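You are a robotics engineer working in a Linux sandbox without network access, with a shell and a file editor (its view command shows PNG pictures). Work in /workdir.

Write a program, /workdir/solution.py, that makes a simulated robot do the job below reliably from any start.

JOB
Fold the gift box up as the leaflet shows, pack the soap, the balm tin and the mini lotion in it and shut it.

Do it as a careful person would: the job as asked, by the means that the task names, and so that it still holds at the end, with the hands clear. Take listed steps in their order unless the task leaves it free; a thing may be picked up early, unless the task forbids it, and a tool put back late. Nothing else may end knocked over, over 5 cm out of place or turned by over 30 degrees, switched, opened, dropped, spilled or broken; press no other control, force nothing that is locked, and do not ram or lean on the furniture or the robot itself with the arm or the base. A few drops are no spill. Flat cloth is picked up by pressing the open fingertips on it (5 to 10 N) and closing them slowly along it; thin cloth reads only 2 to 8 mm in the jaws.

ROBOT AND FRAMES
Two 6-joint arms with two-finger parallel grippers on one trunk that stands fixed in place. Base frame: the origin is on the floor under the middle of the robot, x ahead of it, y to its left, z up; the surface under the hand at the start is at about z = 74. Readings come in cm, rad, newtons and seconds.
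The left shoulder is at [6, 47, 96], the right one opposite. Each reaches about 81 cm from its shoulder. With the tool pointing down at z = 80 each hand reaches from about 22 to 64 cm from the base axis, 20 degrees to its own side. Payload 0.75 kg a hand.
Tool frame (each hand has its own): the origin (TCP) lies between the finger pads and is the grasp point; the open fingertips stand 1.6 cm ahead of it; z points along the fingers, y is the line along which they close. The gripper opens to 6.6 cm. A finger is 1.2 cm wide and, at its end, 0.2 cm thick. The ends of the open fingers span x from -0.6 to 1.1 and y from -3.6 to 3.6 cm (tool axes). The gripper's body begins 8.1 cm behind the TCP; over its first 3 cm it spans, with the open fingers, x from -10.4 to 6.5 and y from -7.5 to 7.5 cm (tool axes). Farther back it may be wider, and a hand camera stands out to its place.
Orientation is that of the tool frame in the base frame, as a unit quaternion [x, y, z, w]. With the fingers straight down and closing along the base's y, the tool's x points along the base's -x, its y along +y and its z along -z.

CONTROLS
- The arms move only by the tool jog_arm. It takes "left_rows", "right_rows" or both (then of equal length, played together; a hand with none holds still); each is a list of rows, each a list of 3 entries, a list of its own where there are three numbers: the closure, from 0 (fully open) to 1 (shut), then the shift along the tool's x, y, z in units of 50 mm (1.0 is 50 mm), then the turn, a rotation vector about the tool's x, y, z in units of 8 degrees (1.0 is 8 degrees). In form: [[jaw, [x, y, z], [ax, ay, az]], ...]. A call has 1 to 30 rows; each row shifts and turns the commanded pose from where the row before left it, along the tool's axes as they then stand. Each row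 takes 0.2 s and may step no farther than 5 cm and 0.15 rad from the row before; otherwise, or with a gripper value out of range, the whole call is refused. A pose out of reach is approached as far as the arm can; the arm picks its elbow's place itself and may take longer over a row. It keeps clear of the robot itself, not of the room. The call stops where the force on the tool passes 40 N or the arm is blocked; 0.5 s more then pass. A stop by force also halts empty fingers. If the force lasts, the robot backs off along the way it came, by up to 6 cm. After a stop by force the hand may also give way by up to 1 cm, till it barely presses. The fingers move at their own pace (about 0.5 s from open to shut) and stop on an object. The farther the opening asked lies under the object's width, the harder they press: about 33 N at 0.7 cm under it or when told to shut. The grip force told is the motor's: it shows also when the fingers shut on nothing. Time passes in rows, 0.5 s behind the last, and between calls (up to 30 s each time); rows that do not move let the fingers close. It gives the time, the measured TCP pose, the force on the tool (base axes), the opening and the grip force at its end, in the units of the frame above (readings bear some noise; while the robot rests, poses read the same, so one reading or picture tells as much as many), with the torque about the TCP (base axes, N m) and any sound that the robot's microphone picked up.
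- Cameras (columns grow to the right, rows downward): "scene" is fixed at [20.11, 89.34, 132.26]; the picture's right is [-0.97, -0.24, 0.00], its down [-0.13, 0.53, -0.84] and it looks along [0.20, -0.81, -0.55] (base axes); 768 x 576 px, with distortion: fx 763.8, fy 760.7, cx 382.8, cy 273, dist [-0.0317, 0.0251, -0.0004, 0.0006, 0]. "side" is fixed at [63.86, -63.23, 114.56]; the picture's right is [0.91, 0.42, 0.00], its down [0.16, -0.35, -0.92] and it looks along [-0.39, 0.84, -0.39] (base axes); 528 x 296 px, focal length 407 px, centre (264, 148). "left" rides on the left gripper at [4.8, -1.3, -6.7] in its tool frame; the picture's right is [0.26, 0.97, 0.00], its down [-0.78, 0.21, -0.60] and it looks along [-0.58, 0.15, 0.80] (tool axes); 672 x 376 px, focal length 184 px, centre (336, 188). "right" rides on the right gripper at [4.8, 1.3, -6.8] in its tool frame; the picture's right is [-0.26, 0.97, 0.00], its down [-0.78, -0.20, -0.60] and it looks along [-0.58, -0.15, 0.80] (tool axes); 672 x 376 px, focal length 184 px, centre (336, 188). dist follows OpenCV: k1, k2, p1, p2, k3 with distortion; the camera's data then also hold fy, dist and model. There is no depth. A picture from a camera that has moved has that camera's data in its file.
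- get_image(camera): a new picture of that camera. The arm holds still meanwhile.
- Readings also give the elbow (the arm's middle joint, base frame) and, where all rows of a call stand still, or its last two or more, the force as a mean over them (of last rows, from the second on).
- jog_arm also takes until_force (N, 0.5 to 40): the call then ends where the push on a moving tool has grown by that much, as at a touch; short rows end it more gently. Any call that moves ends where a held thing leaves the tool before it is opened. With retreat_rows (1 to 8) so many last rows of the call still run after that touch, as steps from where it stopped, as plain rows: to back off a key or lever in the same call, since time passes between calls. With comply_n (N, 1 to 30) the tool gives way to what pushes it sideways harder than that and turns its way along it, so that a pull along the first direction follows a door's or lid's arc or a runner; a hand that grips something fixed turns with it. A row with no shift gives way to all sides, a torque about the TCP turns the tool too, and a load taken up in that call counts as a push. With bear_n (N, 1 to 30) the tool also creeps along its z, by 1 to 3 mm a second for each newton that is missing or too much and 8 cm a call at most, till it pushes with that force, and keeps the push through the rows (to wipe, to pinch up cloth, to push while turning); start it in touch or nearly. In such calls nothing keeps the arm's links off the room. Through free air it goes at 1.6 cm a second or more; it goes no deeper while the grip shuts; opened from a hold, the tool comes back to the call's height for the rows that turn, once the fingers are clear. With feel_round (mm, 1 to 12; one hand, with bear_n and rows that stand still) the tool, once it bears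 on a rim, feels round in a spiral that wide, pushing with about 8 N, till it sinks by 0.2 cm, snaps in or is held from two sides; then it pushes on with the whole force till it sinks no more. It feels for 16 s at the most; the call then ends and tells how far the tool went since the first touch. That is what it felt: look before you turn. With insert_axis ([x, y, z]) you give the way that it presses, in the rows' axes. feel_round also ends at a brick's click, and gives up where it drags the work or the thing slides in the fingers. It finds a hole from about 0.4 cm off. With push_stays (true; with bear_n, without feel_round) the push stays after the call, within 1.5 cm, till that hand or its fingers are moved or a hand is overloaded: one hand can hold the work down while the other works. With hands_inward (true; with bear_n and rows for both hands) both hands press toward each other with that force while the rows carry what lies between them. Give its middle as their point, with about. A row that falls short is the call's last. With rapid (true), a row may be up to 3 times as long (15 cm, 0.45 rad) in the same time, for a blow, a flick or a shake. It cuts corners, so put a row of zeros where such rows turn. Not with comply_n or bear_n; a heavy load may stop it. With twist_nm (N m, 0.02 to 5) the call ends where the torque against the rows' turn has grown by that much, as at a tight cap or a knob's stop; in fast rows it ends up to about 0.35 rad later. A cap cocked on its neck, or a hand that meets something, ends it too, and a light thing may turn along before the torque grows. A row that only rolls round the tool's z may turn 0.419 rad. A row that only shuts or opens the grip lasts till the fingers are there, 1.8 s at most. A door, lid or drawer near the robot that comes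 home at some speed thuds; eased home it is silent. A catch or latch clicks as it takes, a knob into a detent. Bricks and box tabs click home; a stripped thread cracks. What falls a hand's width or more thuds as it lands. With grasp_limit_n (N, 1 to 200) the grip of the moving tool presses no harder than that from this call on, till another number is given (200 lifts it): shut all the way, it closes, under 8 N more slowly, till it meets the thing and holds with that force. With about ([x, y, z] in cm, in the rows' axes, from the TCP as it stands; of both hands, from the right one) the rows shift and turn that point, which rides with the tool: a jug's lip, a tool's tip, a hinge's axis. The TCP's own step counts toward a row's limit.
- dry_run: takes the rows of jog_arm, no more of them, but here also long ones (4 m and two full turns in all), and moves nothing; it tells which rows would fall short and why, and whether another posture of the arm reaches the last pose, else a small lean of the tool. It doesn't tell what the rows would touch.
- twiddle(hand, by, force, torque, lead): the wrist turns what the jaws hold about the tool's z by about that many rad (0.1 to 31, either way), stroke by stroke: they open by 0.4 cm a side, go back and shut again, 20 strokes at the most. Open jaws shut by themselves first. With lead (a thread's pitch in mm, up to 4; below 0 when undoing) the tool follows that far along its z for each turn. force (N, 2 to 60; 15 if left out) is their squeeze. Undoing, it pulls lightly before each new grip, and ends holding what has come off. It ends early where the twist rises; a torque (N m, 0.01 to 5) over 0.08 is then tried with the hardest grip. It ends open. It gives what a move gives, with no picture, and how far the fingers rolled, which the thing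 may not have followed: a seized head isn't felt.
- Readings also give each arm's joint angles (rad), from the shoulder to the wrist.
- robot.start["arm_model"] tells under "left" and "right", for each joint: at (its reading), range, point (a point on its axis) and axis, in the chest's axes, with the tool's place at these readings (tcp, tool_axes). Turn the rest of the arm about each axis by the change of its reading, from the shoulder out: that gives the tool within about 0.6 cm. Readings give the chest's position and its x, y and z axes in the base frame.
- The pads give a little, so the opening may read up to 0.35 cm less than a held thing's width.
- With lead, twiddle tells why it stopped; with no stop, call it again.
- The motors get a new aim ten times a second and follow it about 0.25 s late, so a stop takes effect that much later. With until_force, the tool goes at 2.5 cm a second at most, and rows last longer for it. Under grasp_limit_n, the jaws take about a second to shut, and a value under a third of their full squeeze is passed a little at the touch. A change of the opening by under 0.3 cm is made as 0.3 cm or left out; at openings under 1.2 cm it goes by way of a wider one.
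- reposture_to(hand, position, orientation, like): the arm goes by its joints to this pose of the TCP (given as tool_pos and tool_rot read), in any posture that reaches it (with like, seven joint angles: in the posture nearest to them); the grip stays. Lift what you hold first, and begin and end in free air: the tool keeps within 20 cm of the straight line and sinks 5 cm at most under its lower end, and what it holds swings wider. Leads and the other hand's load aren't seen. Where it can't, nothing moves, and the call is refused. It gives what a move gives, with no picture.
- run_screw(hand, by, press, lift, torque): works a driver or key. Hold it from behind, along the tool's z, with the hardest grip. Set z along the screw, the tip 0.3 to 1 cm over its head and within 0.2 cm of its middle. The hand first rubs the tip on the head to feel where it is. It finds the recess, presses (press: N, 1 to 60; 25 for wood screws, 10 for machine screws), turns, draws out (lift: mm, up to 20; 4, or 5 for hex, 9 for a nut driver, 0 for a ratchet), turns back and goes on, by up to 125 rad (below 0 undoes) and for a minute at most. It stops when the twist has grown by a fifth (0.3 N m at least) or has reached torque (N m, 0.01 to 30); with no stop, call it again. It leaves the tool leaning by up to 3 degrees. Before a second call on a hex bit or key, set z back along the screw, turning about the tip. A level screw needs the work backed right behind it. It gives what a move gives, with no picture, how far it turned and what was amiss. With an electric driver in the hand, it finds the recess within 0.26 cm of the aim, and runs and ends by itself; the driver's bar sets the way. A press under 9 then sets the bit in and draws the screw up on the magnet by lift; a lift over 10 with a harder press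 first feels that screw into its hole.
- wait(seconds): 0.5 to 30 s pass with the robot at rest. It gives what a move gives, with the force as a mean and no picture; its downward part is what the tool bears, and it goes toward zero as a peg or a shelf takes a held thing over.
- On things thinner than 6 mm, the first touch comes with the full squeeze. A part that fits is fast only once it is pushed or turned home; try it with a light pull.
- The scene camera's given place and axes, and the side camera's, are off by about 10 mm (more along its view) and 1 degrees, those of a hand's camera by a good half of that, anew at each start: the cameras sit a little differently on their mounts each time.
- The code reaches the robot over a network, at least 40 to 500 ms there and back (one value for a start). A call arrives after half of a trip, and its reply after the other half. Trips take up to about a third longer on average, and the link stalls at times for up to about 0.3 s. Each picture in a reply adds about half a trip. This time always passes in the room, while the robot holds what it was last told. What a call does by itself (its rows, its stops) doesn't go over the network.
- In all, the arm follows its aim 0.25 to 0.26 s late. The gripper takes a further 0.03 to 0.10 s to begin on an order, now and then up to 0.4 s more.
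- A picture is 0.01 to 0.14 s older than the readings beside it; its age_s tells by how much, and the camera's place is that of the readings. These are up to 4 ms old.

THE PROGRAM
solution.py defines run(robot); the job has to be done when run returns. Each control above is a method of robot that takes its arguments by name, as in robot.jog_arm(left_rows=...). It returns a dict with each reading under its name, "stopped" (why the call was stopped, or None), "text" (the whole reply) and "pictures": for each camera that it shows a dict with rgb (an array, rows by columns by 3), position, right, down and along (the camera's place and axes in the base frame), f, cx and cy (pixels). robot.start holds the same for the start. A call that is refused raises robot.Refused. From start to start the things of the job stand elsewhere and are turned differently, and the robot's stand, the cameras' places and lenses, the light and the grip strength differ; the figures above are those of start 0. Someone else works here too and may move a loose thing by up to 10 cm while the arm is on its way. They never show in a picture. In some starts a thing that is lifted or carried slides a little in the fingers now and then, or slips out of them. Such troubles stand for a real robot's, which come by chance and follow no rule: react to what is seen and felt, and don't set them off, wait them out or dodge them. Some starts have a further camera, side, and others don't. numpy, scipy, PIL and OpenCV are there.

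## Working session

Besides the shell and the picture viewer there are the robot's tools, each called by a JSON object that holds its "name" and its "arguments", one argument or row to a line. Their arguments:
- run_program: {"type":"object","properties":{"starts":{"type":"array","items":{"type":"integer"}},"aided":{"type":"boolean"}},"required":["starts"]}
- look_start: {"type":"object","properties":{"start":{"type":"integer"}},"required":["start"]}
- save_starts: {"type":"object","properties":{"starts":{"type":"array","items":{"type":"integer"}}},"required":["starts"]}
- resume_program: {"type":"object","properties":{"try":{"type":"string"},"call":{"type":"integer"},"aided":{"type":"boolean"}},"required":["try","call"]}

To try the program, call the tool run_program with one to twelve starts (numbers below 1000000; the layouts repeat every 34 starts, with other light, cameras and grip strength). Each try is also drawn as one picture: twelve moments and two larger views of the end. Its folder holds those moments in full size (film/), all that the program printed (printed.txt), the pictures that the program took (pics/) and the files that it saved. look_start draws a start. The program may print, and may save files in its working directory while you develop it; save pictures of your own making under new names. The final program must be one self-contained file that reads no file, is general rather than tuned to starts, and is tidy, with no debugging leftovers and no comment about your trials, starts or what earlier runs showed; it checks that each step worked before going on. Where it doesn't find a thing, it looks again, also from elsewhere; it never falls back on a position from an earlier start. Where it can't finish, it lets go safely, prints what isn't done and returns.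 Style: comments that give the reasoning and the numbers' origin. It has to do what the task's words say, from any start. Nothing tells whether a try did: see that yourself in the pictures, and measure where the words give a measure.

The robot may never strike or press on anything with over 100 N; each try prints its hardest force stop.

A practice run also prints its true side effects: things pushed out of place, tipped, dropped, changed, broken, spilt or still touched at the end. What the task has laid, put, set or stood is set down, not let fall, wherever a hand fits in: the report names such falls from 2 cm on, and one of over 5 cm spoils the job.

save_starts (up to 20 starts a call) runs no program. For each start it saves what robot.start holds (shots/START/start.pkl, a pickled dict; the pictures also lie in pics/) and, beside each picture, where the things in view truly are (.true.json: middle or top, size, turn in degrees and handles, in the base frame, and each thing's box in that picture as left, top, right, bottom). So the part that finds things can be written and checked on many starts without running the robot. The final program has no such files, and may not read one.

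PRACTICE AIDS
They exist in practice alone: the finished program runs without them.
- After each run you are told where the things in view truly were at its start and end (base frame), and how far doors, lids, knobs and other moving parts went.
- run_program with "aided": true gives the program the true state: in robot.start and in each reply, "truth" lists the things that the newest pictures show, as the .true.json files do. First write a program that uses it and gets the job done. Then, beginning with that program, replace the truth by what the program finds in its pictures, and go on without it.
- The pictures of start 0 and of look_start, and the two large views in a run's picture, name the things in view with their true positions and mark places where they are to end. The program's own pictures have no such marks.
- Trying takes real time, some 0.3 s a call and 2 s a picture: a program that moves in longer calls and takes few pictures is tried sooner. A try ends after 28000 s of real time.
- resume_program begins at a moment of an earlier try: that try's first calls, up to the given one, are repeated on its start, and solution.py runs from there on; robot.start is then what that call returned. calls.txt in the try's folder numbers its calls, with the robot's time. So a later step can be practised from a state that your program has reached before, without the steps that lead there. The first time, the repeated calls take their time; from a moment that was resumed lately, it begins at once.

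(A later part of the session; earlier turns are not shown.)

{"name": "resume_program", "arguments": {
  "try": "021_start33",
  "call": 61,
  "aided": true
}}

```text
start 33: the program ran to its end; ended at 211 s after 76 calls; force stops 0; side effects: gift inner is still touched; picture: runs/022_start33/film.png
truly, at the start (base frame, cm): gift box middle [36.6, 10.9, 74.1], turned -13.0 degrees; soap middle [41.5, -20.7, 75.9], turned 107.0 degrees; gift box inside top [36.7, 11.1, 74.3], turned -13.0 degrees; balm tin middle [50.0, -18.1, 75.8], turned 91.0 degrees; mini lotion middle [58.8, -17.5, 75.9], turned -174.0 degrees; gift box front wall middle [34.5, 1.8, 74.1], turned to -0.0 degrees (shut 90.0, open 0.0); gift box left side middle [25.9, 13.5, 74.1], turned to 0.0 degrees (shut 90.0, open 0.0); gift box wall top middle [33.8, -0.8, 74.1], turned to -0.0 degrees (shut 90.0, open 0.0); gift box back wall middle [38.8, 20.0, 74.1], turned to -0.0 degrees (shut 90.0, open 0.0); gift box left front ear middle [23.7, 4.2, 74.1], turned to -0.0 degrees (shut 90.0, open 0.0); gift box inner wall middle [33.2, -3.5, 74.1], turned to 0.0 degrees (shut 90.0, open 0.0); gift box left back ear middle [28.0, 22.5, 74.1], turned to 0.0 degrees (shut 90.0, open 0.0); gift box right side middle [47.4, 8.4, 74.1], turned to 0.0 degrees (shut 90.0, open 0.0); gift box right front ear middle [45.2, -0.9, 74.1], turned to -0.0 degrees (shut 90.0, open 0.0); gift box right back ear middle [49.5, 17.4, 74.1], turned to 0.0 degrees (shut 90.0, open 0.0); gift box lid middle [40.8, 28.5, 74.1], turned to -0.0 degrees (shut 90.0, open 0.0)
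truly, at the end (base frame, cm): gift box middle [41.0, 22.3, 74.2], turned -2.0 degrees; soap middle [41.5, -20.7, 75.9], turned 107.0 degrees; gift box inside top [41.0, 22.5, 74.3], turned -2.0 degrees; balm tin middle [50.0, -18.1, 75.8], turned 91.0 degrees; mini lotion middle [58.8, -17.5, 75.9], turned -174.0 degrees; gift box inner wall middle [40.5, 7.6, 74.1], turned to 0.9 degrees (shut 90.0, open 0.0); gift box wall top middle [40.6, 10.3, 74.1], turned to -0.8 degrees (shut 90.0, open 0.0); gift box front wall middle [40.7, 13.0, 74.1], turned to -0.0 degrees (shut 90.0, open 0.0); gift box left front ear middle [29.6, 13.3, 74.2], turned to 0.1 degrees (shut 90.0, open 0.0); gift box right front ear middle [47.9, 15.4, 77.6], turned to 89.0 degrees (shut 90.0, open 0.0); gift box left side middle [30.0, 22.7, 74.2], turned to 0.0 degrees (shut 90.0, open 0.0); gift box right side middle [50.8, 21.9, 76.3], turned to 62.7 degrees (shut 90.0, open 0.0); gift box left back ear middle [30.3, 32.0, 74.2], turned to 0.3 degrees (shut 90.0, open 0.0); gift box right back ear middle [48.6, 28.7, 77.5], turned to 88.4 degrees (shut 90.0, open 0.0); gift box back wall middle [41.4, 31.6, 74.2], turned to -0.0 degrees (shut 90.0, open 0.0); gift box left lid wing middle [31.7, 41.1, 74.2], turned to 0.2 degrees (shut 90.0, open 0.0)
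truly, parts that move: gift box front wall turns from 90 (shut) to 0 (open) degrees: -0 at the start, -0.1 to 0.2 on the way, -0 at the end; gift box left side turns from 90 (shut) to 0 (open) degrees: 0 at the start, 0 to 0.1 on the way, 0 at the end; gift box wall top turns from 90 (shut) to 0 (open) degrees: -0 at the start, -0.8 to 0.3 on the way, -0.8 at the end; gift box back wall turns from 90 (shut) to 0 (open) degrees: -0 at the start, -0.7 to -0 on the way, -0 at the end; gift box left front ear turns from 90 (shut) to 0 (open) degrees: -0 at the start, -0 to 0.2 on the way, 0.1 at the end; gift box inner wall turns from 90 (shut) to 0 (open) degrees: 0 at the start, 0 to 1.2 on the way, 0.9 at the end; gift box left back ear turns from 90 (shut) to 0 (open) degrees: 0 at the start, 0 to 0.3 on the way, 0.3 at the end; gift box right side turns from 90 (shut) to 0 (open) degrees: 0 at the start, 0 to 135.7 on the way, 62.7 at the end
```

```bash
cd /workdir; cat $(dev/L)/log.txt | cut -c1-200; tail -2 $(dev/L)/calls.txt
```

```text
#65 butt l -14.0,-0.1,-0.1 e -0.6,0.0,0.0 F -14,5,12 | -0.1,-0.0,-0.5 fs=69 
#66 lift l -11.8,0.2,2.0 e 1.3,0.3,0.5 F -1,0,-3 | 0.0,-0.0,-0.5 fs=69 
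#67 free l -14.5,-0.2,0.6 e 0.1,-0.1,0.1 F 2,-1,-3 | 0.0,-0.0,-0.5 fs=69 
#68 see left n54 0.89 fs=73 | 0.1,0.0,0.0 fs=69
#70 scoop l -9.6,1.3,3.7 e 0.4,0.3,0.3 F -1,-0,-1 | 0.1,0.0,0.0 fs=69 
#71 see left n86 0.96 fs=73 ns=-3 | 0.1,0.0,0.1 fs=69
#75 butt l -13.8,0.1,-0.2 e -0.4,-0.0,-0.0 F -13,8,16 | 0.1,0.0,0.1 fs=69 
#76 lift l -11.8,0.2,1.9 e 1.3,0.1,0.4 F -1,0,-3 | 0.2,0.0,0.1 fs=69 
#77 free l -14.6,-0.1,0.7 e -0.0,-0.2,0.2 F 1,-1,-2 | 0.2,0.0,0.1 fs=69 
#78 see left n47 0.96 fs=73 ns=5 | 0.1,0.0,0.3 fs=69
#80 scoop l -9.6,0.8,3.8 e 0.4,-0.2,0.4 F -1,-1,-2 | 0.1,0.0,0.3 fs=69 
#81 see left n87 0.96 fs=74 ns=-3 | 0.2,-0.0,0.3 fs=69
#85 butt l -13.1,-0.0,-0.0 e 0.3,-0.1,0.1 F -9,2,6 | 0.2,-0.0,0.3 fs=69 
#86 lift l -11.9,-0.0,2.1 e 1.2,0.0,0.5 F -1,-0,-2 | 0.2,-0.0,0.3 fs=69 
#87 free l -14.6,-0.4,0.8 e -0.0,-0.4,0.3 F 3,-1,-2 | 0.2,-0.0,0.3 fs=69 
#88 see left n50 0.86 fs=74 | 0.1,0.1,0.4 fs=69
#90 scoop l -9.5,0.7,4.0 e 0.5,-0.3,0.5 F -1,-1,-3 | 0.1,0.1,0.4 fs=69 
#91 see left n86 0.98 fs=74 | 0.1,-0.0,0.4 fs=69
#95 butt l -13.2,0.2,-0.1 e 0.3,0.1,0.1 F -9,2,7 | 0.2,-0.0,-0.6 fs=69 
#96 lift l -11.6,0.5,2.1 e 1.5,0.4,0.5 F 0,-0,-3 | 0.4,-0.1,-0.6 fs=68 
#97 free l -14.2,0.2,0.9 e 0.3,0.0,0.4 F 2,-1,-2 | 0.4,-0.1,-0.6 fs=68 
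#98 see left n61 0.95 fs=74 | 0.2,-0.0,0.3 fs=68
#100 scoop l -9.3,1.1,3.9 e 0.7,0.1,0.4 F 0,-0,-2 | 0.2,-0.0,0.3 fs=68 
#101 see left n89 0.97 fs=74 | 0.2,-0.0,0.3 fs=68
#102 over l -5.4,1.3,2.6 e 0.4,0.3,-0.1 F -2,0,2 w3.0 | 0.2,-0.0,0.3 fs=68 
#103 rest l -10.2,0.4,9.2 e 0.1,-0.2,0.2 F 1,-0,-2 w3.0 | 0.2,-0.0,0.3 fs=68 
#104 see left n63 1.00 fs=74 ns=69 | 0.2,-0.1,0.4 fs=68
#107 hold r -0.2,-14.1,0.3 e -0.2,-0.1,-0.0 F -4,-8,27 | 0.1,-0.8,0.4 fs=68 
#108 see left n67 0.96 fs=74 ns=69 | 0.2,-0.1,-0.1 fs=68
#111 ear80 l -5.4,7.8,2.8 e 0.3,-0.4,0.4 F 3,-0,-2 w6.0 | 0.2,-0.0,-0.1 fs=68 
#112 ear120 l -5.9,3.0,2.4 e -0.0,-0.4,0.0 F -2,1,1 w6.0 | 0.2,-0.0,-0.1 fs=68 
#113 pinch l -8.6,2.8,2.7 e 0.4,-0.4,0.3 F 1,-2,-3 w1.3 | 0.2,-0.0,-0.1 fs=68 
#114 rest l -8.3,8.8,8.6 e 0.3,-0.2,0.1 F -1,1,-2 | 0.2,-0.0,-0.1 fs=68 
#115 see left n95 0.99 fs=73 ns=69 | 0.1,-0.0,-0.1 fs=68
#118 ear80 l 5.5,7.6,2.4 e -0.2,-0.6,-0.0 F -5,1,1 w6.0 | 0.1,-0.0,-0.1 fbe=89 fs=70 
#119 ear120 l 5.7,2.7,2.4 e -0.2,-0.7,-0.0 F -5,1,1 w6.0 | 0.1,-0.0,-0.1 fbe=137 fs=67 
#120 pinch l 8.8,2.4,2.4 e -0.2,-0.8,-0.0 F -0,-0,-2 w1.3 | 0.1,-0.0,-0.1 T1 fbe=168 fs=78 
#121 rest l 8.5,8.6,8.2 e -0.1,-0.4,-0.3 F 0,1,-3 | 0.1,-0.0,-0.1 fbe=88 fs=66 
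#122 see left n105 0.95 fs=71 fbe=89 ns=70 | -0.0,-0.1,-0.1 fbe=88 fs=66
#125 ear80 l 5.5,-8.1,2.8 e -0.2,0.1,0.4 F -6,1,4 w6.0 | -0.6,0.1,1.9 fbe=88 ffe=90 fs=92 
#126 ear120 l 6.3,-2.8,2.4 e 0.4,0.6,-0.0 F 4,-3,-2 w6.0 | -0.6,0.1,1.9 fbe=88 ffe=148 fs=68 
#127 pinch l 8.9,-2.7,2.3 e -0.1,0.5,-0.1 F 0,-0,-1 w1.2 | -0.6,0.1,1.9 fbe=88 ffe=172 fs=70 
#128 rest l 8.7,-8.4,8.4 e 0.1,0.6,-0.1 F 0,-0,-2 | -0.6,0.1,1.9 fbe=88 ffe=89 fs=63 
#129 see left n179 0.93 fs=65 ffe=97 fbe=89 ns=69 | -0.1,-0.0,0.3 fbe=88 ffe=89 fs=63
#132 ear80 l -5.5,-8.0,2.4 e 0.2,0.2,0.0 F 3,-2,-4 w6.0 | -0.1,-0.0,0.3 fbe=88 ffe=89 fs=63 
#133 ear120 l -5.9,-3.4,2.5 e -0.0,0.0,0.1 F 1,-2,-3 w6.0 | -0.1,-0.0,0.3 fbe=88 ffe=89 fs=63 
#134 pinch l -9.0,-3.2,2.7 e 0.0,-0.0,0.3 F 1,-1,-2 w1.4 | -0.1,-0.0,0.3 fbe=88 ffe=89 fs=63 
#135 rest l -8.4,-9.1,8.7 e 0.2,-0.1,0.2 F 1,-0,-2 | -0.1,-0.0,0.3 fbe=88 ffe=89 fs=63 
#136 see left n182 0.91 fs=65 ffe=98 fbe=88 ns=30 nfe=-4 | 0.0,0.0,0.1 fbe=88 ffe=89 fs=63
#137 see scene n173 0.87 fs=65 ffe=96 fbe=88 ns=29 nfe=-4 | 0.0,0.2,0.1 fbe=88 ffe=89 fs=63
136 210.5 s get_image
137 210.7 s get_image
```

```bash
cd /workdir; ls; ls dev runs; wc -l dev/*.py
```

```text
dev
pics
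runs
shots
solution.py
start0
dev:
L
a4.py
a5.py
a6.py
cal1.py
cal2.py
camfit.py
e1.py
e10.py
e11.py
e12.py
e13.py
e14.py
e15.py
e16.py
e2.py
e3.py
e4.py
e5.py
e6.py
e7.py
e8.py
e9.py
geom.py
geom2.py
kin.py
leaf.py
lib0.py
lib1.py
lib2.py
lib3.py
maps.py
mk.sh
mock.py
p2.py
p3.py
p4.py
prim.py
sim.py
t
vis.py

runs:
003_start10
004_start33
005_start33
006_start33
007_start33
008_start33
009_start33
010_start33
011_start33
012_start33
013_start33
014_start33
015_start33
016_start3
016_start33
016_start8
017_start33
018_start33
019_start33
020_start33
021_start33
022_start33
   16 dev/a4.py
   21 dev/a5.py
   14 dev/a6.py
   15 dev/cal1.py
   22 dev/cal2.py
   34 dev/camfit.py
   18 dev/e1.py
    9 dev/e10.py
    4 dev/e11.py
   17 dev/e12.py
    8 dev/e13.py
   12 dev/e14.py
    9 dev/e15.py
    8 dev/e16.py
   18 dev/e2.py
   15 dev/e3.py
   18 dev/e4.py
   28 dev/e5.py
   20 dev/e6.py
   19 dev/e7.py
   25 dev/e8.py
    8 dev/e9.py
   40 dev/geom.py
   31 dev/geom2.py
   27 dev/kin.py
   26 dev/leaf.py
   62 dev/lib0.py
   82 dev/lib1.py
  123 dev/lib2.py
  147 dev/lib3.py
   20 dev/maps.py
   62 dev/mock.py
   87 dev/p2.py
   87 dev/p3.py
   54 dev/p4.py
   60 dev/prim.py
  133 dev/sim.py
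  162 dev/vis.py
 1561 total
```

```bash
cd /workdir; cat dev/lib3.py
```

```text
import numpy as np, cv2, pickle, math
from scipy.spatial.transform import Rotation as Rot
np.set_printoptions(precision=2, suppress=True, linewidth=200)
V=lambda *a:np.array(a,float)
def unit(v):
    v=np.asarray(v,float); return v/np.linalg.norm(v)
def frame(z,x):
    z=unit(z); x=np.asarray(x,float); x=unit(x-z*(x@z)); return np.column_stack([x,np.cross(z,x),z])
def framey(z,y):
    z=unit(z); y=np.asarray(y,float); y=unit(y-z*(y@z)); return np.column_stack([np.cross(y,z),y,z])
def rz(deg): return Rz(math.radians(deg))
def rot(ax,deg): return cv2.Rodrigues(unit(ax)*math.radians(deg))[0]
cosd=lambda a:math.cos(math.radians(a)); sind=lambda a:math.sin(math.radians(a))
EX,EY,EZ=np.eye(3)
_log=open('log.txt','w')
def log(*a): print(*a,file=_log,flush=True)
#KIN
#VIS
HALF=V(.0028,.013,.007,.0045,.003,.0055)
STIFF=V(88,250,220,50,80,15)
TIP=V(.25,0,1.6)
class Stuck(Exception): pass
def sag(q): return V(0,-.023-.028*(math.sin(q[1]+A1)-.6),-.0065,0,-.003,0)
def lean(lx,ly,x=None,y=None):
    z=-unit(V(math.tan(math.radians(lx)),math.tan(math.radians(ly)),1))
    return frame(z,x) if x is not None else framey(z,y)
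def corner(R,side=None,w=6.6):
    x=.25+.6*np.clip(-R[2,0]*5,-1,1)
    return V(x,0 if side is None else np.sign(R[:,1]@side)*w/2,1.6)
class Arm:
    def __init__(s,h,rd,world):
        s.h=h; s.world=world; s.read(rd); s.bias=np.zeros(6); s.sync(); s.qc=s.q+sag(s.q); s.jaw=max(0,min(1,1-s.w/6.6)); s.rows=[]; s.P=TIP
    def errors(s): i=World.AT[s.h]; return s.world.x[i:i+6],s.world.x[i+6:i+9]
    def pose(s,q): dq,dp=s.errors(); p,R=fk(s.h,q+dq); return p+dp,R
    @property
    def goal(s): return s.pose(s.qd)
    @property
    def here(s): return s.pose(s.q)
    def sync(s): s.qd=s.q.copy(); s.qc=s.q.copy(); s.play=np.zeros(6); s.force=np.zeros(3)
    def rebase(s): s.qd=s.q.copy()
    def read(s,rd): s.q=joints(s.h,rd); s.w=rd[s.h+'_gripper_width']; s.F=V(*rd[s.h+'_contact_force'])
    def solve(s,p,R):
        dq,dp=s.errors(); q=ik(s.h,p-dp,R)
        if q is None: raise Stuck(f'the {s.h} hand cannot reach {p}')
        return q-dq
    def aim(s,q):
        s.play=np.clip(s.play+(q-s.qd)/0.002,-1,1); s.qd=q; p,R,J=fk(s.h,q,True)
        qc=q+sag(q)+s.bias+HALF*s.play+J.T@np.r_[s.force/100,np.cross(R@s.P/100,s.force)]/STIFF
        p0,Ra=fk(s.h,s.qc); p1,Rb=fk(s.h,qc); s.qc=qc; w=Rot.from_matrix(Ra.T@Rb).as_rotvec()
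        n=int(max(np.linalg.norm(p1-p0)/4.9,np.linalg.norm(w)/.148))+1
        for i in range(n): s.rows.append([float(s.jaw),((Ra@turn(w*i/n)).T@(p1-p0)/5/n).tolist(),(w/n/math.radians(8)).tolist()])
    def line(s,tip,R,P,jaw=None,force=(0,0,0),step=2.5,n=None):
        p0,Ra=s.goal; t0=p0+Ra@P; s.P=P; f0=s.force; f1=np.asarray(force,float); j0=s.jaw; j1=j0 if jaw is None else jaw
        w=Rot.from_matrix(Ra.T@R).as_rotvec()
        n=n or max(1,int(math.ceil(max(np.linalg.norm(tip-t0)/step,np.linalg.norm(w)/.13,np.linalg.norm(f1-f0)/5))))
        for i in range(1,n+1):
            u=i/n; Ri=Ra@turn(w*u); s.force=f0+(f1-f0)*u; s.jaw=j0+(j1-j0)*u
            s.aim(s.solve(t0+(tip-t0)*u-Ri@P,Ri))
    def travel(s,tip,R,P,jaw=None):
        """by the joints, so that the wrist never winds up; the tip is kept on the straight line's height"""
        qa,qb=s.qd,s.solve(tip-R@P,R); p,Ra=s.goal; ta=p+Ra@P; s.P=P; s.force=np.zeros(3); s.jaw=s.jaw if jaw is None else jaw
        n=int(max(np.linalg.norm(tip-ta)/4,np.abs(qb-qa).max()/.14))+1
        for i in range(1,n+1):
            q=qa+(qb-qa)*i/n; p,Ri=s.pose(q); dz=ta[2]+(tip[2]-ta[2])*i/n-(p+Ri@P)[2]
            if dz>0: q[1]-=dz/np.linalg.norm((p-SH[s.h])[:2])
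            s.aim(q)
    def learn(s):
        if np.linalg.norm(s.here[0]-s.goal[0])<3: s.bias+=(s.qd-s.q)*np.where(np.abs(s.play)>.9,1,.5)
SHORT=lambda n:'gw' if n=='far wing' else ''.join(w[0] for w in n.split())
class Bot:
    def __init__(s,robot):
        s.r=robot; s.last=robot.start if 'left_joint angles' in robot.start else {**robot.wait(seconds=.5),**robot.start}; s.W=World(s.last); s.L,s.R=[Arm(h,s.last,s.W) for h in ('left','right')]; s.T={}; s.upd(s.last); s.calls=0; s.adopt(); s.t0=None
    def upd(s,r):
        for t in r.get('truth',[]) or []: s.T[t['name'].replace('gift box ','').replace('right','far').replace('left','near').replace('lid wing','wing').replace('tuck ','').replace('lid flap','flap')]=t
    def adopt(s): s.c,s.B=s.W.c,rz(s.W.yaw)
    def ang(s): return ' '.join(f"{SHORT(n)}={t['now']:.0f}" for n,t in sorted(s.T.items()) if 'now' in t and abs(t['now'])>2.5)
    def to(s,A,q,R=None,P=None,F=(0,0,0),**k):
        """queue a straight move of tool point P to q; all in the box frame"""
        A.line(s.c+s.B@np.asarray(q,float),A.goal[1] if R is None else s.B@R,A.P if P is None else P,force=s.B@np.asarray(F,float),**k)
    def at(s,A,P=None): p,R=A.goal; return (p+R@(A.P if P is None else P)-s.c)@s.B
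    def now(s,A,P=None): p,R=A.here; return (p+R@(A.P if P is None else P)-s.c)@s.B
    def go(s,tag=None,learn=False,**kw):
        arms=[A for A in (s.L,s.R) if A.rows]
        if not arms: return
        n=max(len(A.rows) for A in arms)
        rows={A.h+'_rows':A.rows+[[A.jaw,[0,0,0],[0,0,0]]]*(n-len(A.rows)) for A in arms}
        for A in arms: A.rows=[]
        for i in range(0,n,30):
            s.last=s.r.jog_arm(**{k:r[i:i+30] for k,r in rows.items()},**kw); s.calls+=1
            odd=s.last['stopped'] or 'out of reach' in s.last['text']
            if odd: break
        s.upd(s.last)
        for A in (s.L,s.R): A.read(s.last)
        if tag is not None or odd: s.show(arms,tag)
        for A in arms:
            if s.last['stopped'] or A.h+' hand out of reach' in s.last['text']:
                A.sync()
                if 'left the tool' in s.last['text']: A.qc+=sag(A.q)+A.bias
            elif learn and not odd: A.learn()
    def truth(s):
        if 'gift box' not in s.T: return ''
        b=s.T['gift box']; e=V(*b['centre'][:2],b['yaw'])-V(*s.c[:2],math.degrees(math.atan2(s.B[1,0],s.B[0,0])))
        if s.t0 is not None: e-=s.t0
        return ','.join(f'{x:.1f}' for x in e)+(f" T{b['tilt']}" if b['tilt'] else '')+' '+s.ang()
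    def show(s,arms,tag):
        f=lambda v,d=1:','.join(f'{x:.{d}f}' for x in v); out=f"#{s.calls} {tag}"
        for a in arms: out+=f" {a.h[0]} {f(s.now(a))} e {f(s.now(a)-s.at(a))} F {f(a.F@s.B,0)}"+(f" w{a.w:.1f}" if .2<a.w<6.4 else '')
        snd=[l for l in s.last['text'].split('\n') if l and not l.startswith(('t:','left_','right_','chest','left joints','right joints','stops so'))]
        log(out,'|',s.truth(),str(snd)[:200] if snd else '')
    def see(s,name,reaches=(14,9,6,4,3,2),sweeps=()):
        r=s.r.get_image(camera=name); s.calls+=1; s.upd(r); W=s.W; cam=W.view(name,r)
        for a in sweeps: W.sweep(cam,*a)
        n=W.fit(cam,reaches); s.adopt()
        if not W.tuning or not n: log(f"#{s.calls} see {name} n{n} {W.share:.2f}",' '.join(f'{SHORT(h)}={W.angle(h):.0f}' for h in HINGES if abs(W.angle(h))>2.5),'|',s.truth())
        pickle.dump((W.x,W.P,W.mount,W.tuning,[(A.bias,A.qd,A.qc,A.play,A.force,A.jaw,A.P) for A in(s.L,s.R)],s.t0,s.T),open(f'w{s.calls}.pkl','wb'))
        return n
    def up(s,A,z=9):
        q=s.at(A,TIP); s.to(A,(q[0],q[1],max(z,q[2])),P=TIP)
    def over(s,A,q,R,P,jaw,z=9):
        s.up(A,z); a=s.at(A,TIP)
        if A is s.L and a[0]*q[0]<-9 and min(a[1],q[1])<4: A.travel(s.c+s.B@V(0,6,z),s.B@R,P,jaw)
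        A.travel(s.c+s.B@V(q[0],q[1],max(z,q[2]+1.5)),s.B@R,P,jaw); s.to(A,(q[0],q[1],q[2]+1.5)); s.go(learn=True)
        s.to(A,q); s.go(learn=True)
    def toward(s,A,q,deg=None):
        d=SH[A.h]-s.c-s.B@V(*q); d[2]=0; D=np.linalg.norm(d); d=unit(d)@s.B
        deg=np.interp(D,[50,58,65,70,75],[0,15,28,40,50]) if deg is None else deg
        return frame(-EZ*cosd(deg)-d*sind(deg),d)
    def hold(s,A,x,y,R,F=16):
        s.over(A,(x,y,1.1),R,corner(R),1); s.to(A,(x,y,.27),F=(0,0,-F)); s.go('hold')
    def park(s,A,z=12):
        s.up(A,z); A.travel(V(32,40 if A is s.L else -22,98),frame([0,0,-1],[-1,0,0]),TIP); s.go(learn=True)
    def survey(s):
        W=s.W; wide=(50,36,24,16,10,6,4,3,2)
        if not W.find_blank(W.view('scene',s.last)): raise Stuck('no blank')
        for h in('left','right'): W.fit(W.view(h,s.last),wide)
        s.adopt(); s.park(s.R)
        for A,poses in((s.L,[(40,20,90,0,0,180),(44,16,82,10,25,270),(32,14,84,-7,36,270),(34,20,81,0,30,180),(38,30,84,0,20,90),(48,18,84,-15,-10,20),(42,32,82,15,-10,90),(48,24,82,-20,0,180)]),
                       (s.R,[(36,0,90,0,-15,180),(40,8,82,-25,-30,200),(38,10,82,-15,-42,270),(42,6,86,-5,-40,270),(30,4,81,12,-25,270),(36,6,84,-15,-25,100),(40,4,84,-30,-10,180),(32,8,82,0,-35,180)])):
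            for i,(x,y,z,lx,ly,hd) in enumerate(poses):
                A.travel(V(x,y,z),lean(lx,ly,x=rz(hd)@EX),TIP,0); s.go(learn=True); s.see(A.h,wide if i<3 else wide[3:])
            s.park(A)
        s.see('scene'); W.tuning=False
        if 'gift box' in s.T: b=s.T['gift box']; s.t0=V(*b['centre'][:2],0)-V(*s.c[:2],0)
        log('cal',np.degrees(W.x[:6]).round(1),W.x[6:12],np.degrees(W.x[15:21]).round(1),W.x[21:27],s.t0)
    def restore(s,path):
        W=s.W; W.x,W.P,W.mount,W.tuning,arms,s.t0,T=pickle.load(open(path,'rb')); s.T={**T,**s.T}; s.adopt(); s.calls=int(path.split('/w')[-1][:-4])
        for A,a in zip((s.L,s.R),arms): A.bias,A.qd,A.qc,A.play,A.force,A.jaw,A.P=a
```

```bash
cd /workdir; cat dev/p4.py; cat dev/e15.py; cat dev/e16.py; cat dev/e14.py; cat dev/mk.sh; cat dev/L
```

```text
def wall_arc(b,A,o,u):
    """moves on a circle about the hinge through o: angle, radius, push toward the hinge, push round it"""
    def arc(a,r,fr,fn,**k): b.to(A,o+u*r*cosd(a)+EZ*(r*sind(a)+.14*(1-cosd(a))),F=u*(-fr*cosd(a)-fn*sind(a))+EZ*(-fr*sind(a)+fn*cosd(a)),**k)
    return arc
class Job(Bot):
    def drag(s,x,y,yaw,F=7):
        pts={s.L:V(0,12,.27),s.R:min([V(-11,-9,.27),V(-6,-14.5,.27)],key=lambda q:np.linalg.norm(s.c+s.B@q-SH['right']))}
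        for A,q in pts.items():
            R=s.toward(A,q); s.over(A,q+EZ*.8,R,corner(R),1)
        for A,q in pts.items(): s.to(A,q,F=(0,0,-F))
        s.go('press')
        c0,y0=s.c.copy(),s.W.yaw; c1=V(x,y,TABLE); n=int(max(np.linalg.norm(c1-c0),abs(yaw-y0)/5))+1
        for i in range(1,n+1):
            s.c=c0+(c1-c0)*i/n; s.B=rz(y0+(yaw-y0)*i/n)
            for A,q in pts.items(): s.to(A,q,s.toward(A,q),F=(0,0,-F),n=1)
        s.go('drag')
        for A,q in pts.items(): s.to(A,q+EZ*2)
        s.up(s.L,10); s.go('off'); s.W.moved(2,8,c1,yaw); s.see('left',(30,20,12,8,5,3,2))
    def check(s,cam,cm=.5,deg=2,**folds):
        s.W.moved(cm,deg); sweeps=[]
        for n,(a,spread,*span) in folds.items():
            n=n.replace('_',' '); s.W.fold(n,a,spread)
            if span: sweeps.append((n,np.arange(span[0],span[1]+1,spread)))
        return s.see(cam,(14,9,6,4,3,2),sweeps)
    def nudge(s,A,R,o,u,L,lift,top,F=8):
        q=o+u*(L+.4); s.over(A,q+EZ*.7,R,corner(R,u),0,z=2.5 if np.linalg.norm(s.at(A)-q)<14 else 9)
        s.to(A,q-EZ*.15,F=-EZ*3); s.go(); q=s.now(A); q-=u*((q-o)@u-L)
        s.to(A,q,F=-u*5-EZ*3,step=.3); s.to(A,q,F=-u*F-EZ*4); s.go('butt'); A.rebase(); h=s.now(A); h-=u*((h-o)@u); arc=wall_arc(s,A,h,u)
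        for a in(top/3,top*2/3,top): arc(a,L,F,lift,n=1)
        s.go('lift'); arc(top*.3,L,F*.6,0,n=2); arc(top*.3,L+1.2,0,0); s.go('free')
    def side(s,name,R,y1,y2,top):
        sg=1 if name=='far_side' else -1; L=4.76; need=lambda a:.355*(.45*a+14); A=s.L; u=EX*sg
        for i in range(4):
            s.nudge(A,R,V(sg*8.65,y1,0),u,L,1.3,top); s.check('left',**{name:(6,3)})
            arc=wall_arc(s,A,V(sg*8.65,y2,0),u)
            arc(0,L+.9,0,0); s.go(); arc(0,L-.5,2,0)
            for a,r in((10,4.3),(20,4.1),(30,3.9),(40,3.7),(55,3.6),(68,3.6)): arc(a,r,3*(a<35),need(a)/4.5)
            s.go('scoop'); s.check('left',**{name:(65,8,0,80)})
            if s.W.angle(name.replace('_',' '))>45: break
            s.up(A,7); arc(45,9,0,0)
        arc=wall_arc(s,A,V(sg*8.65,y2,0),u)
        arc(80,3.6,0,need(80)/4,jaw=.55,P=corner(R,u,3),n=3)
        for a in range(92,141,12): arc(a,3.7,0,need(a)/3.9)
        s.go('over')
        for a in range(125,60,-15): arc(a,4,0,max(0,(a-70)/10))
        arc(62,6.4,0,0); s.up(A,9); s.go('rest'); s.check('left',**{name:(67,8)})
    def ear(s,A,sg,e,R):
        z=2.4; M=V(sg,e,1); inner=V(.25,-np.sign(R[0,1])*sg*3,1.6)
        s.over(A,M*V(12.8,11,z),R,TIP,1)
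        for x,y,fx,fy in((10.4,11,-.5,0),(8.6,10.6,-1,-.5),(7.2,9.7,-1,-1.5),(6.3,8.5,0,-2.5)): s.to(A,M*V(x,y,z),F=M*V(fx,fy,0),step=1.2)
        s.to(A,M*V(5.7,8.2,z),P=inner,jaw=1-6/6.6,F=M*V(0,-2,0),n=8); s.go('ear80')
        s.to(A,M*V(5.6,5.5,z),F=M*V(.7,-2.5,0),step=1.5); s.to(A,M*V(5.9,3.4,z),F=M*V(1,-1.5,0),step=1.5); s.go('ear120')
        s.to(A,M*V(9,3.2,z),P=TIP,jaw=1-1.35/6.6,n=6); s.go('pinch')
        s.to(A,M*V(8.6,5.6,z),jaw=0,n=5); s.to(A,M*V(8.6,8.4,z+.5)); s.to(A,M*V(8.6,9,8.5)); s.go('rest')
def run(robot):
    b=Job(robot); L,R=b.L,b.R; b.survey(); b.drag(41,23.5,0)
    b.hold(R,-1,-6,lean(-22,-44,x=-EY),20); b.check('left')
    b.side('far_side',lean(12,25,x=-EY),-2,1); L.travel(b.c+b.B@V(-14,9,7),b.B@lean(-13,24,x=-EY),TIP,0)
    b.side('near_side',lean(-13,24,x=-EY),1,2)
    b.hold(R,0,-14,lean(-5,-45,x=-EY),22); b.check('left')
    for sg,e,lx,ly in((-1,1,-10,0),(1,1,15,10),(1,-1,5,15),(-1,-1,-8,6)):
        b.ear(L,sg,e,lean(lx,ly,x=-EY)); n='far' if sg>0 else 'near'; b.check('left',**{n+'_side':(65,6),n+('_back' if e>0 else '_front')+'_ear':(88,8)})
    b.check('scene')
def run(robot):
    b=Job(robot); L,R=b.L,b.R; b.restore('runs/021_start33/w61.pkl')
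    L.travel(b.c+b.B@V(-14,9,7),b.B@lean(-13,36,x=-EY),TIP,0)
    b.side('near_side',lean(-13,36,x=-EY),0,1,20)
    b.hold(R,0,-14,lean(-5,-45,x=-EY),22); b.check('left')
    for sg,e,lx,ly in((-1,1,-10,0),(1,1,15,10),(1,-1,5,15),(-1,-1,-12,14)):
        b.ear(L,sg,e,lean(lx,ly,x=-EY)); n='far' if sg>0 else 'near'; b.check('left',**{n+'_side':(65,6),n+('_back' if e>0 else '_front')+'_ear':(88,8,0,100)})
    b.check('scene')
def run(robot):
    b=Job(robot); L,R=b.L,b.R; b.restore('runs/018_start33/w50.pkl'); A=L; u=-EX; Ln=4.76
    L.travel(b.c+b.B@V(-14.5,8,6),b.B@lean(-7,36,x=-EY),TIP,0); b.go()
    for lx,ly,F,Fz,pre in((-7,36,8,6,0),(-7,36,12,6,0),(-15,36,8,2,0),(-15,36,8,6,0),(-15,20,8,6,0),(-7,20,8,6,0),(-15,36,8,6,1),(-7,36,8,6,1),(-15,20,12,6,1),(-22,30,8,6,0)):
        Rm=lean(lx,ly,x=-EY); o=V(-8.65,0,0); q=o+u*(Ln+.35); log('---',lx,ly,F,Fz,pre)
        b.over(A,q+EZ*.7,Rm,corner(Rm,u),0,z=2.5); b.to(A,q-EZ*.15,F=-EZ*3); b.go('down')
        q=b.now(A); way=(q-o)@u-Ln
        b.to(A,q-u*way,F=-u*5-EZ*3,step=.3); b.to(A,q-u*way,F=-u*F-EZ*Fz); b.go('butt'); A.rebase(); h=b.now(A)-u*Ln
        def arc(a,r,fr,fn,**k): b.to(A,h+u*r*cosd(a)+EZ*(r*sind(a)+.14*(1-cosd(a))),F=u*(-fr*cosd(a)-fn*sind(a))+EZ*(-fr*sind(a)+fn*cosd(a)),**k)
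        if pre: arc(.9,Ln,F,0,n=2); b.go('pre')
        for a in(7,14): arc(a,Ln,F,1.2,n=1)
        b.go('lift'); arc(3,Ln,F*.6,0,n=2); arc(3,Ln+1,0,0); b.go(); b.W.moved(.4,1.5); b.W.fold('near side',2,3); b.see('left')
#!/bin/bash
# mk.sh exp.py : build solution.py from the dev library and an experiment
cd /workdir; python3 - "$@" <<'EOP'
import sys,re,base64,pickle,numpy as np
s=open('dev/lib3.py').read().replace('#KIN',open('dev/kin.py').read()).replace('#VIS',open('dev/vis.py').read())+''.join(open(f).read() for f in sys.argv[1:])
for p in re.findall(r"restore\('([^']+)'\)",s):
    s=s.replace("pickle.load(open(path,'rb'))","pickle.loads(__import__('base64').b64decode(%r))"%base64.b64encode(open(p,'rb').read()).decode())
open('solution.py','w').write(s)
EOP
#!/bin/bash
ls -d /workdir/runs/* | tail -${1:-1} | head -1
```

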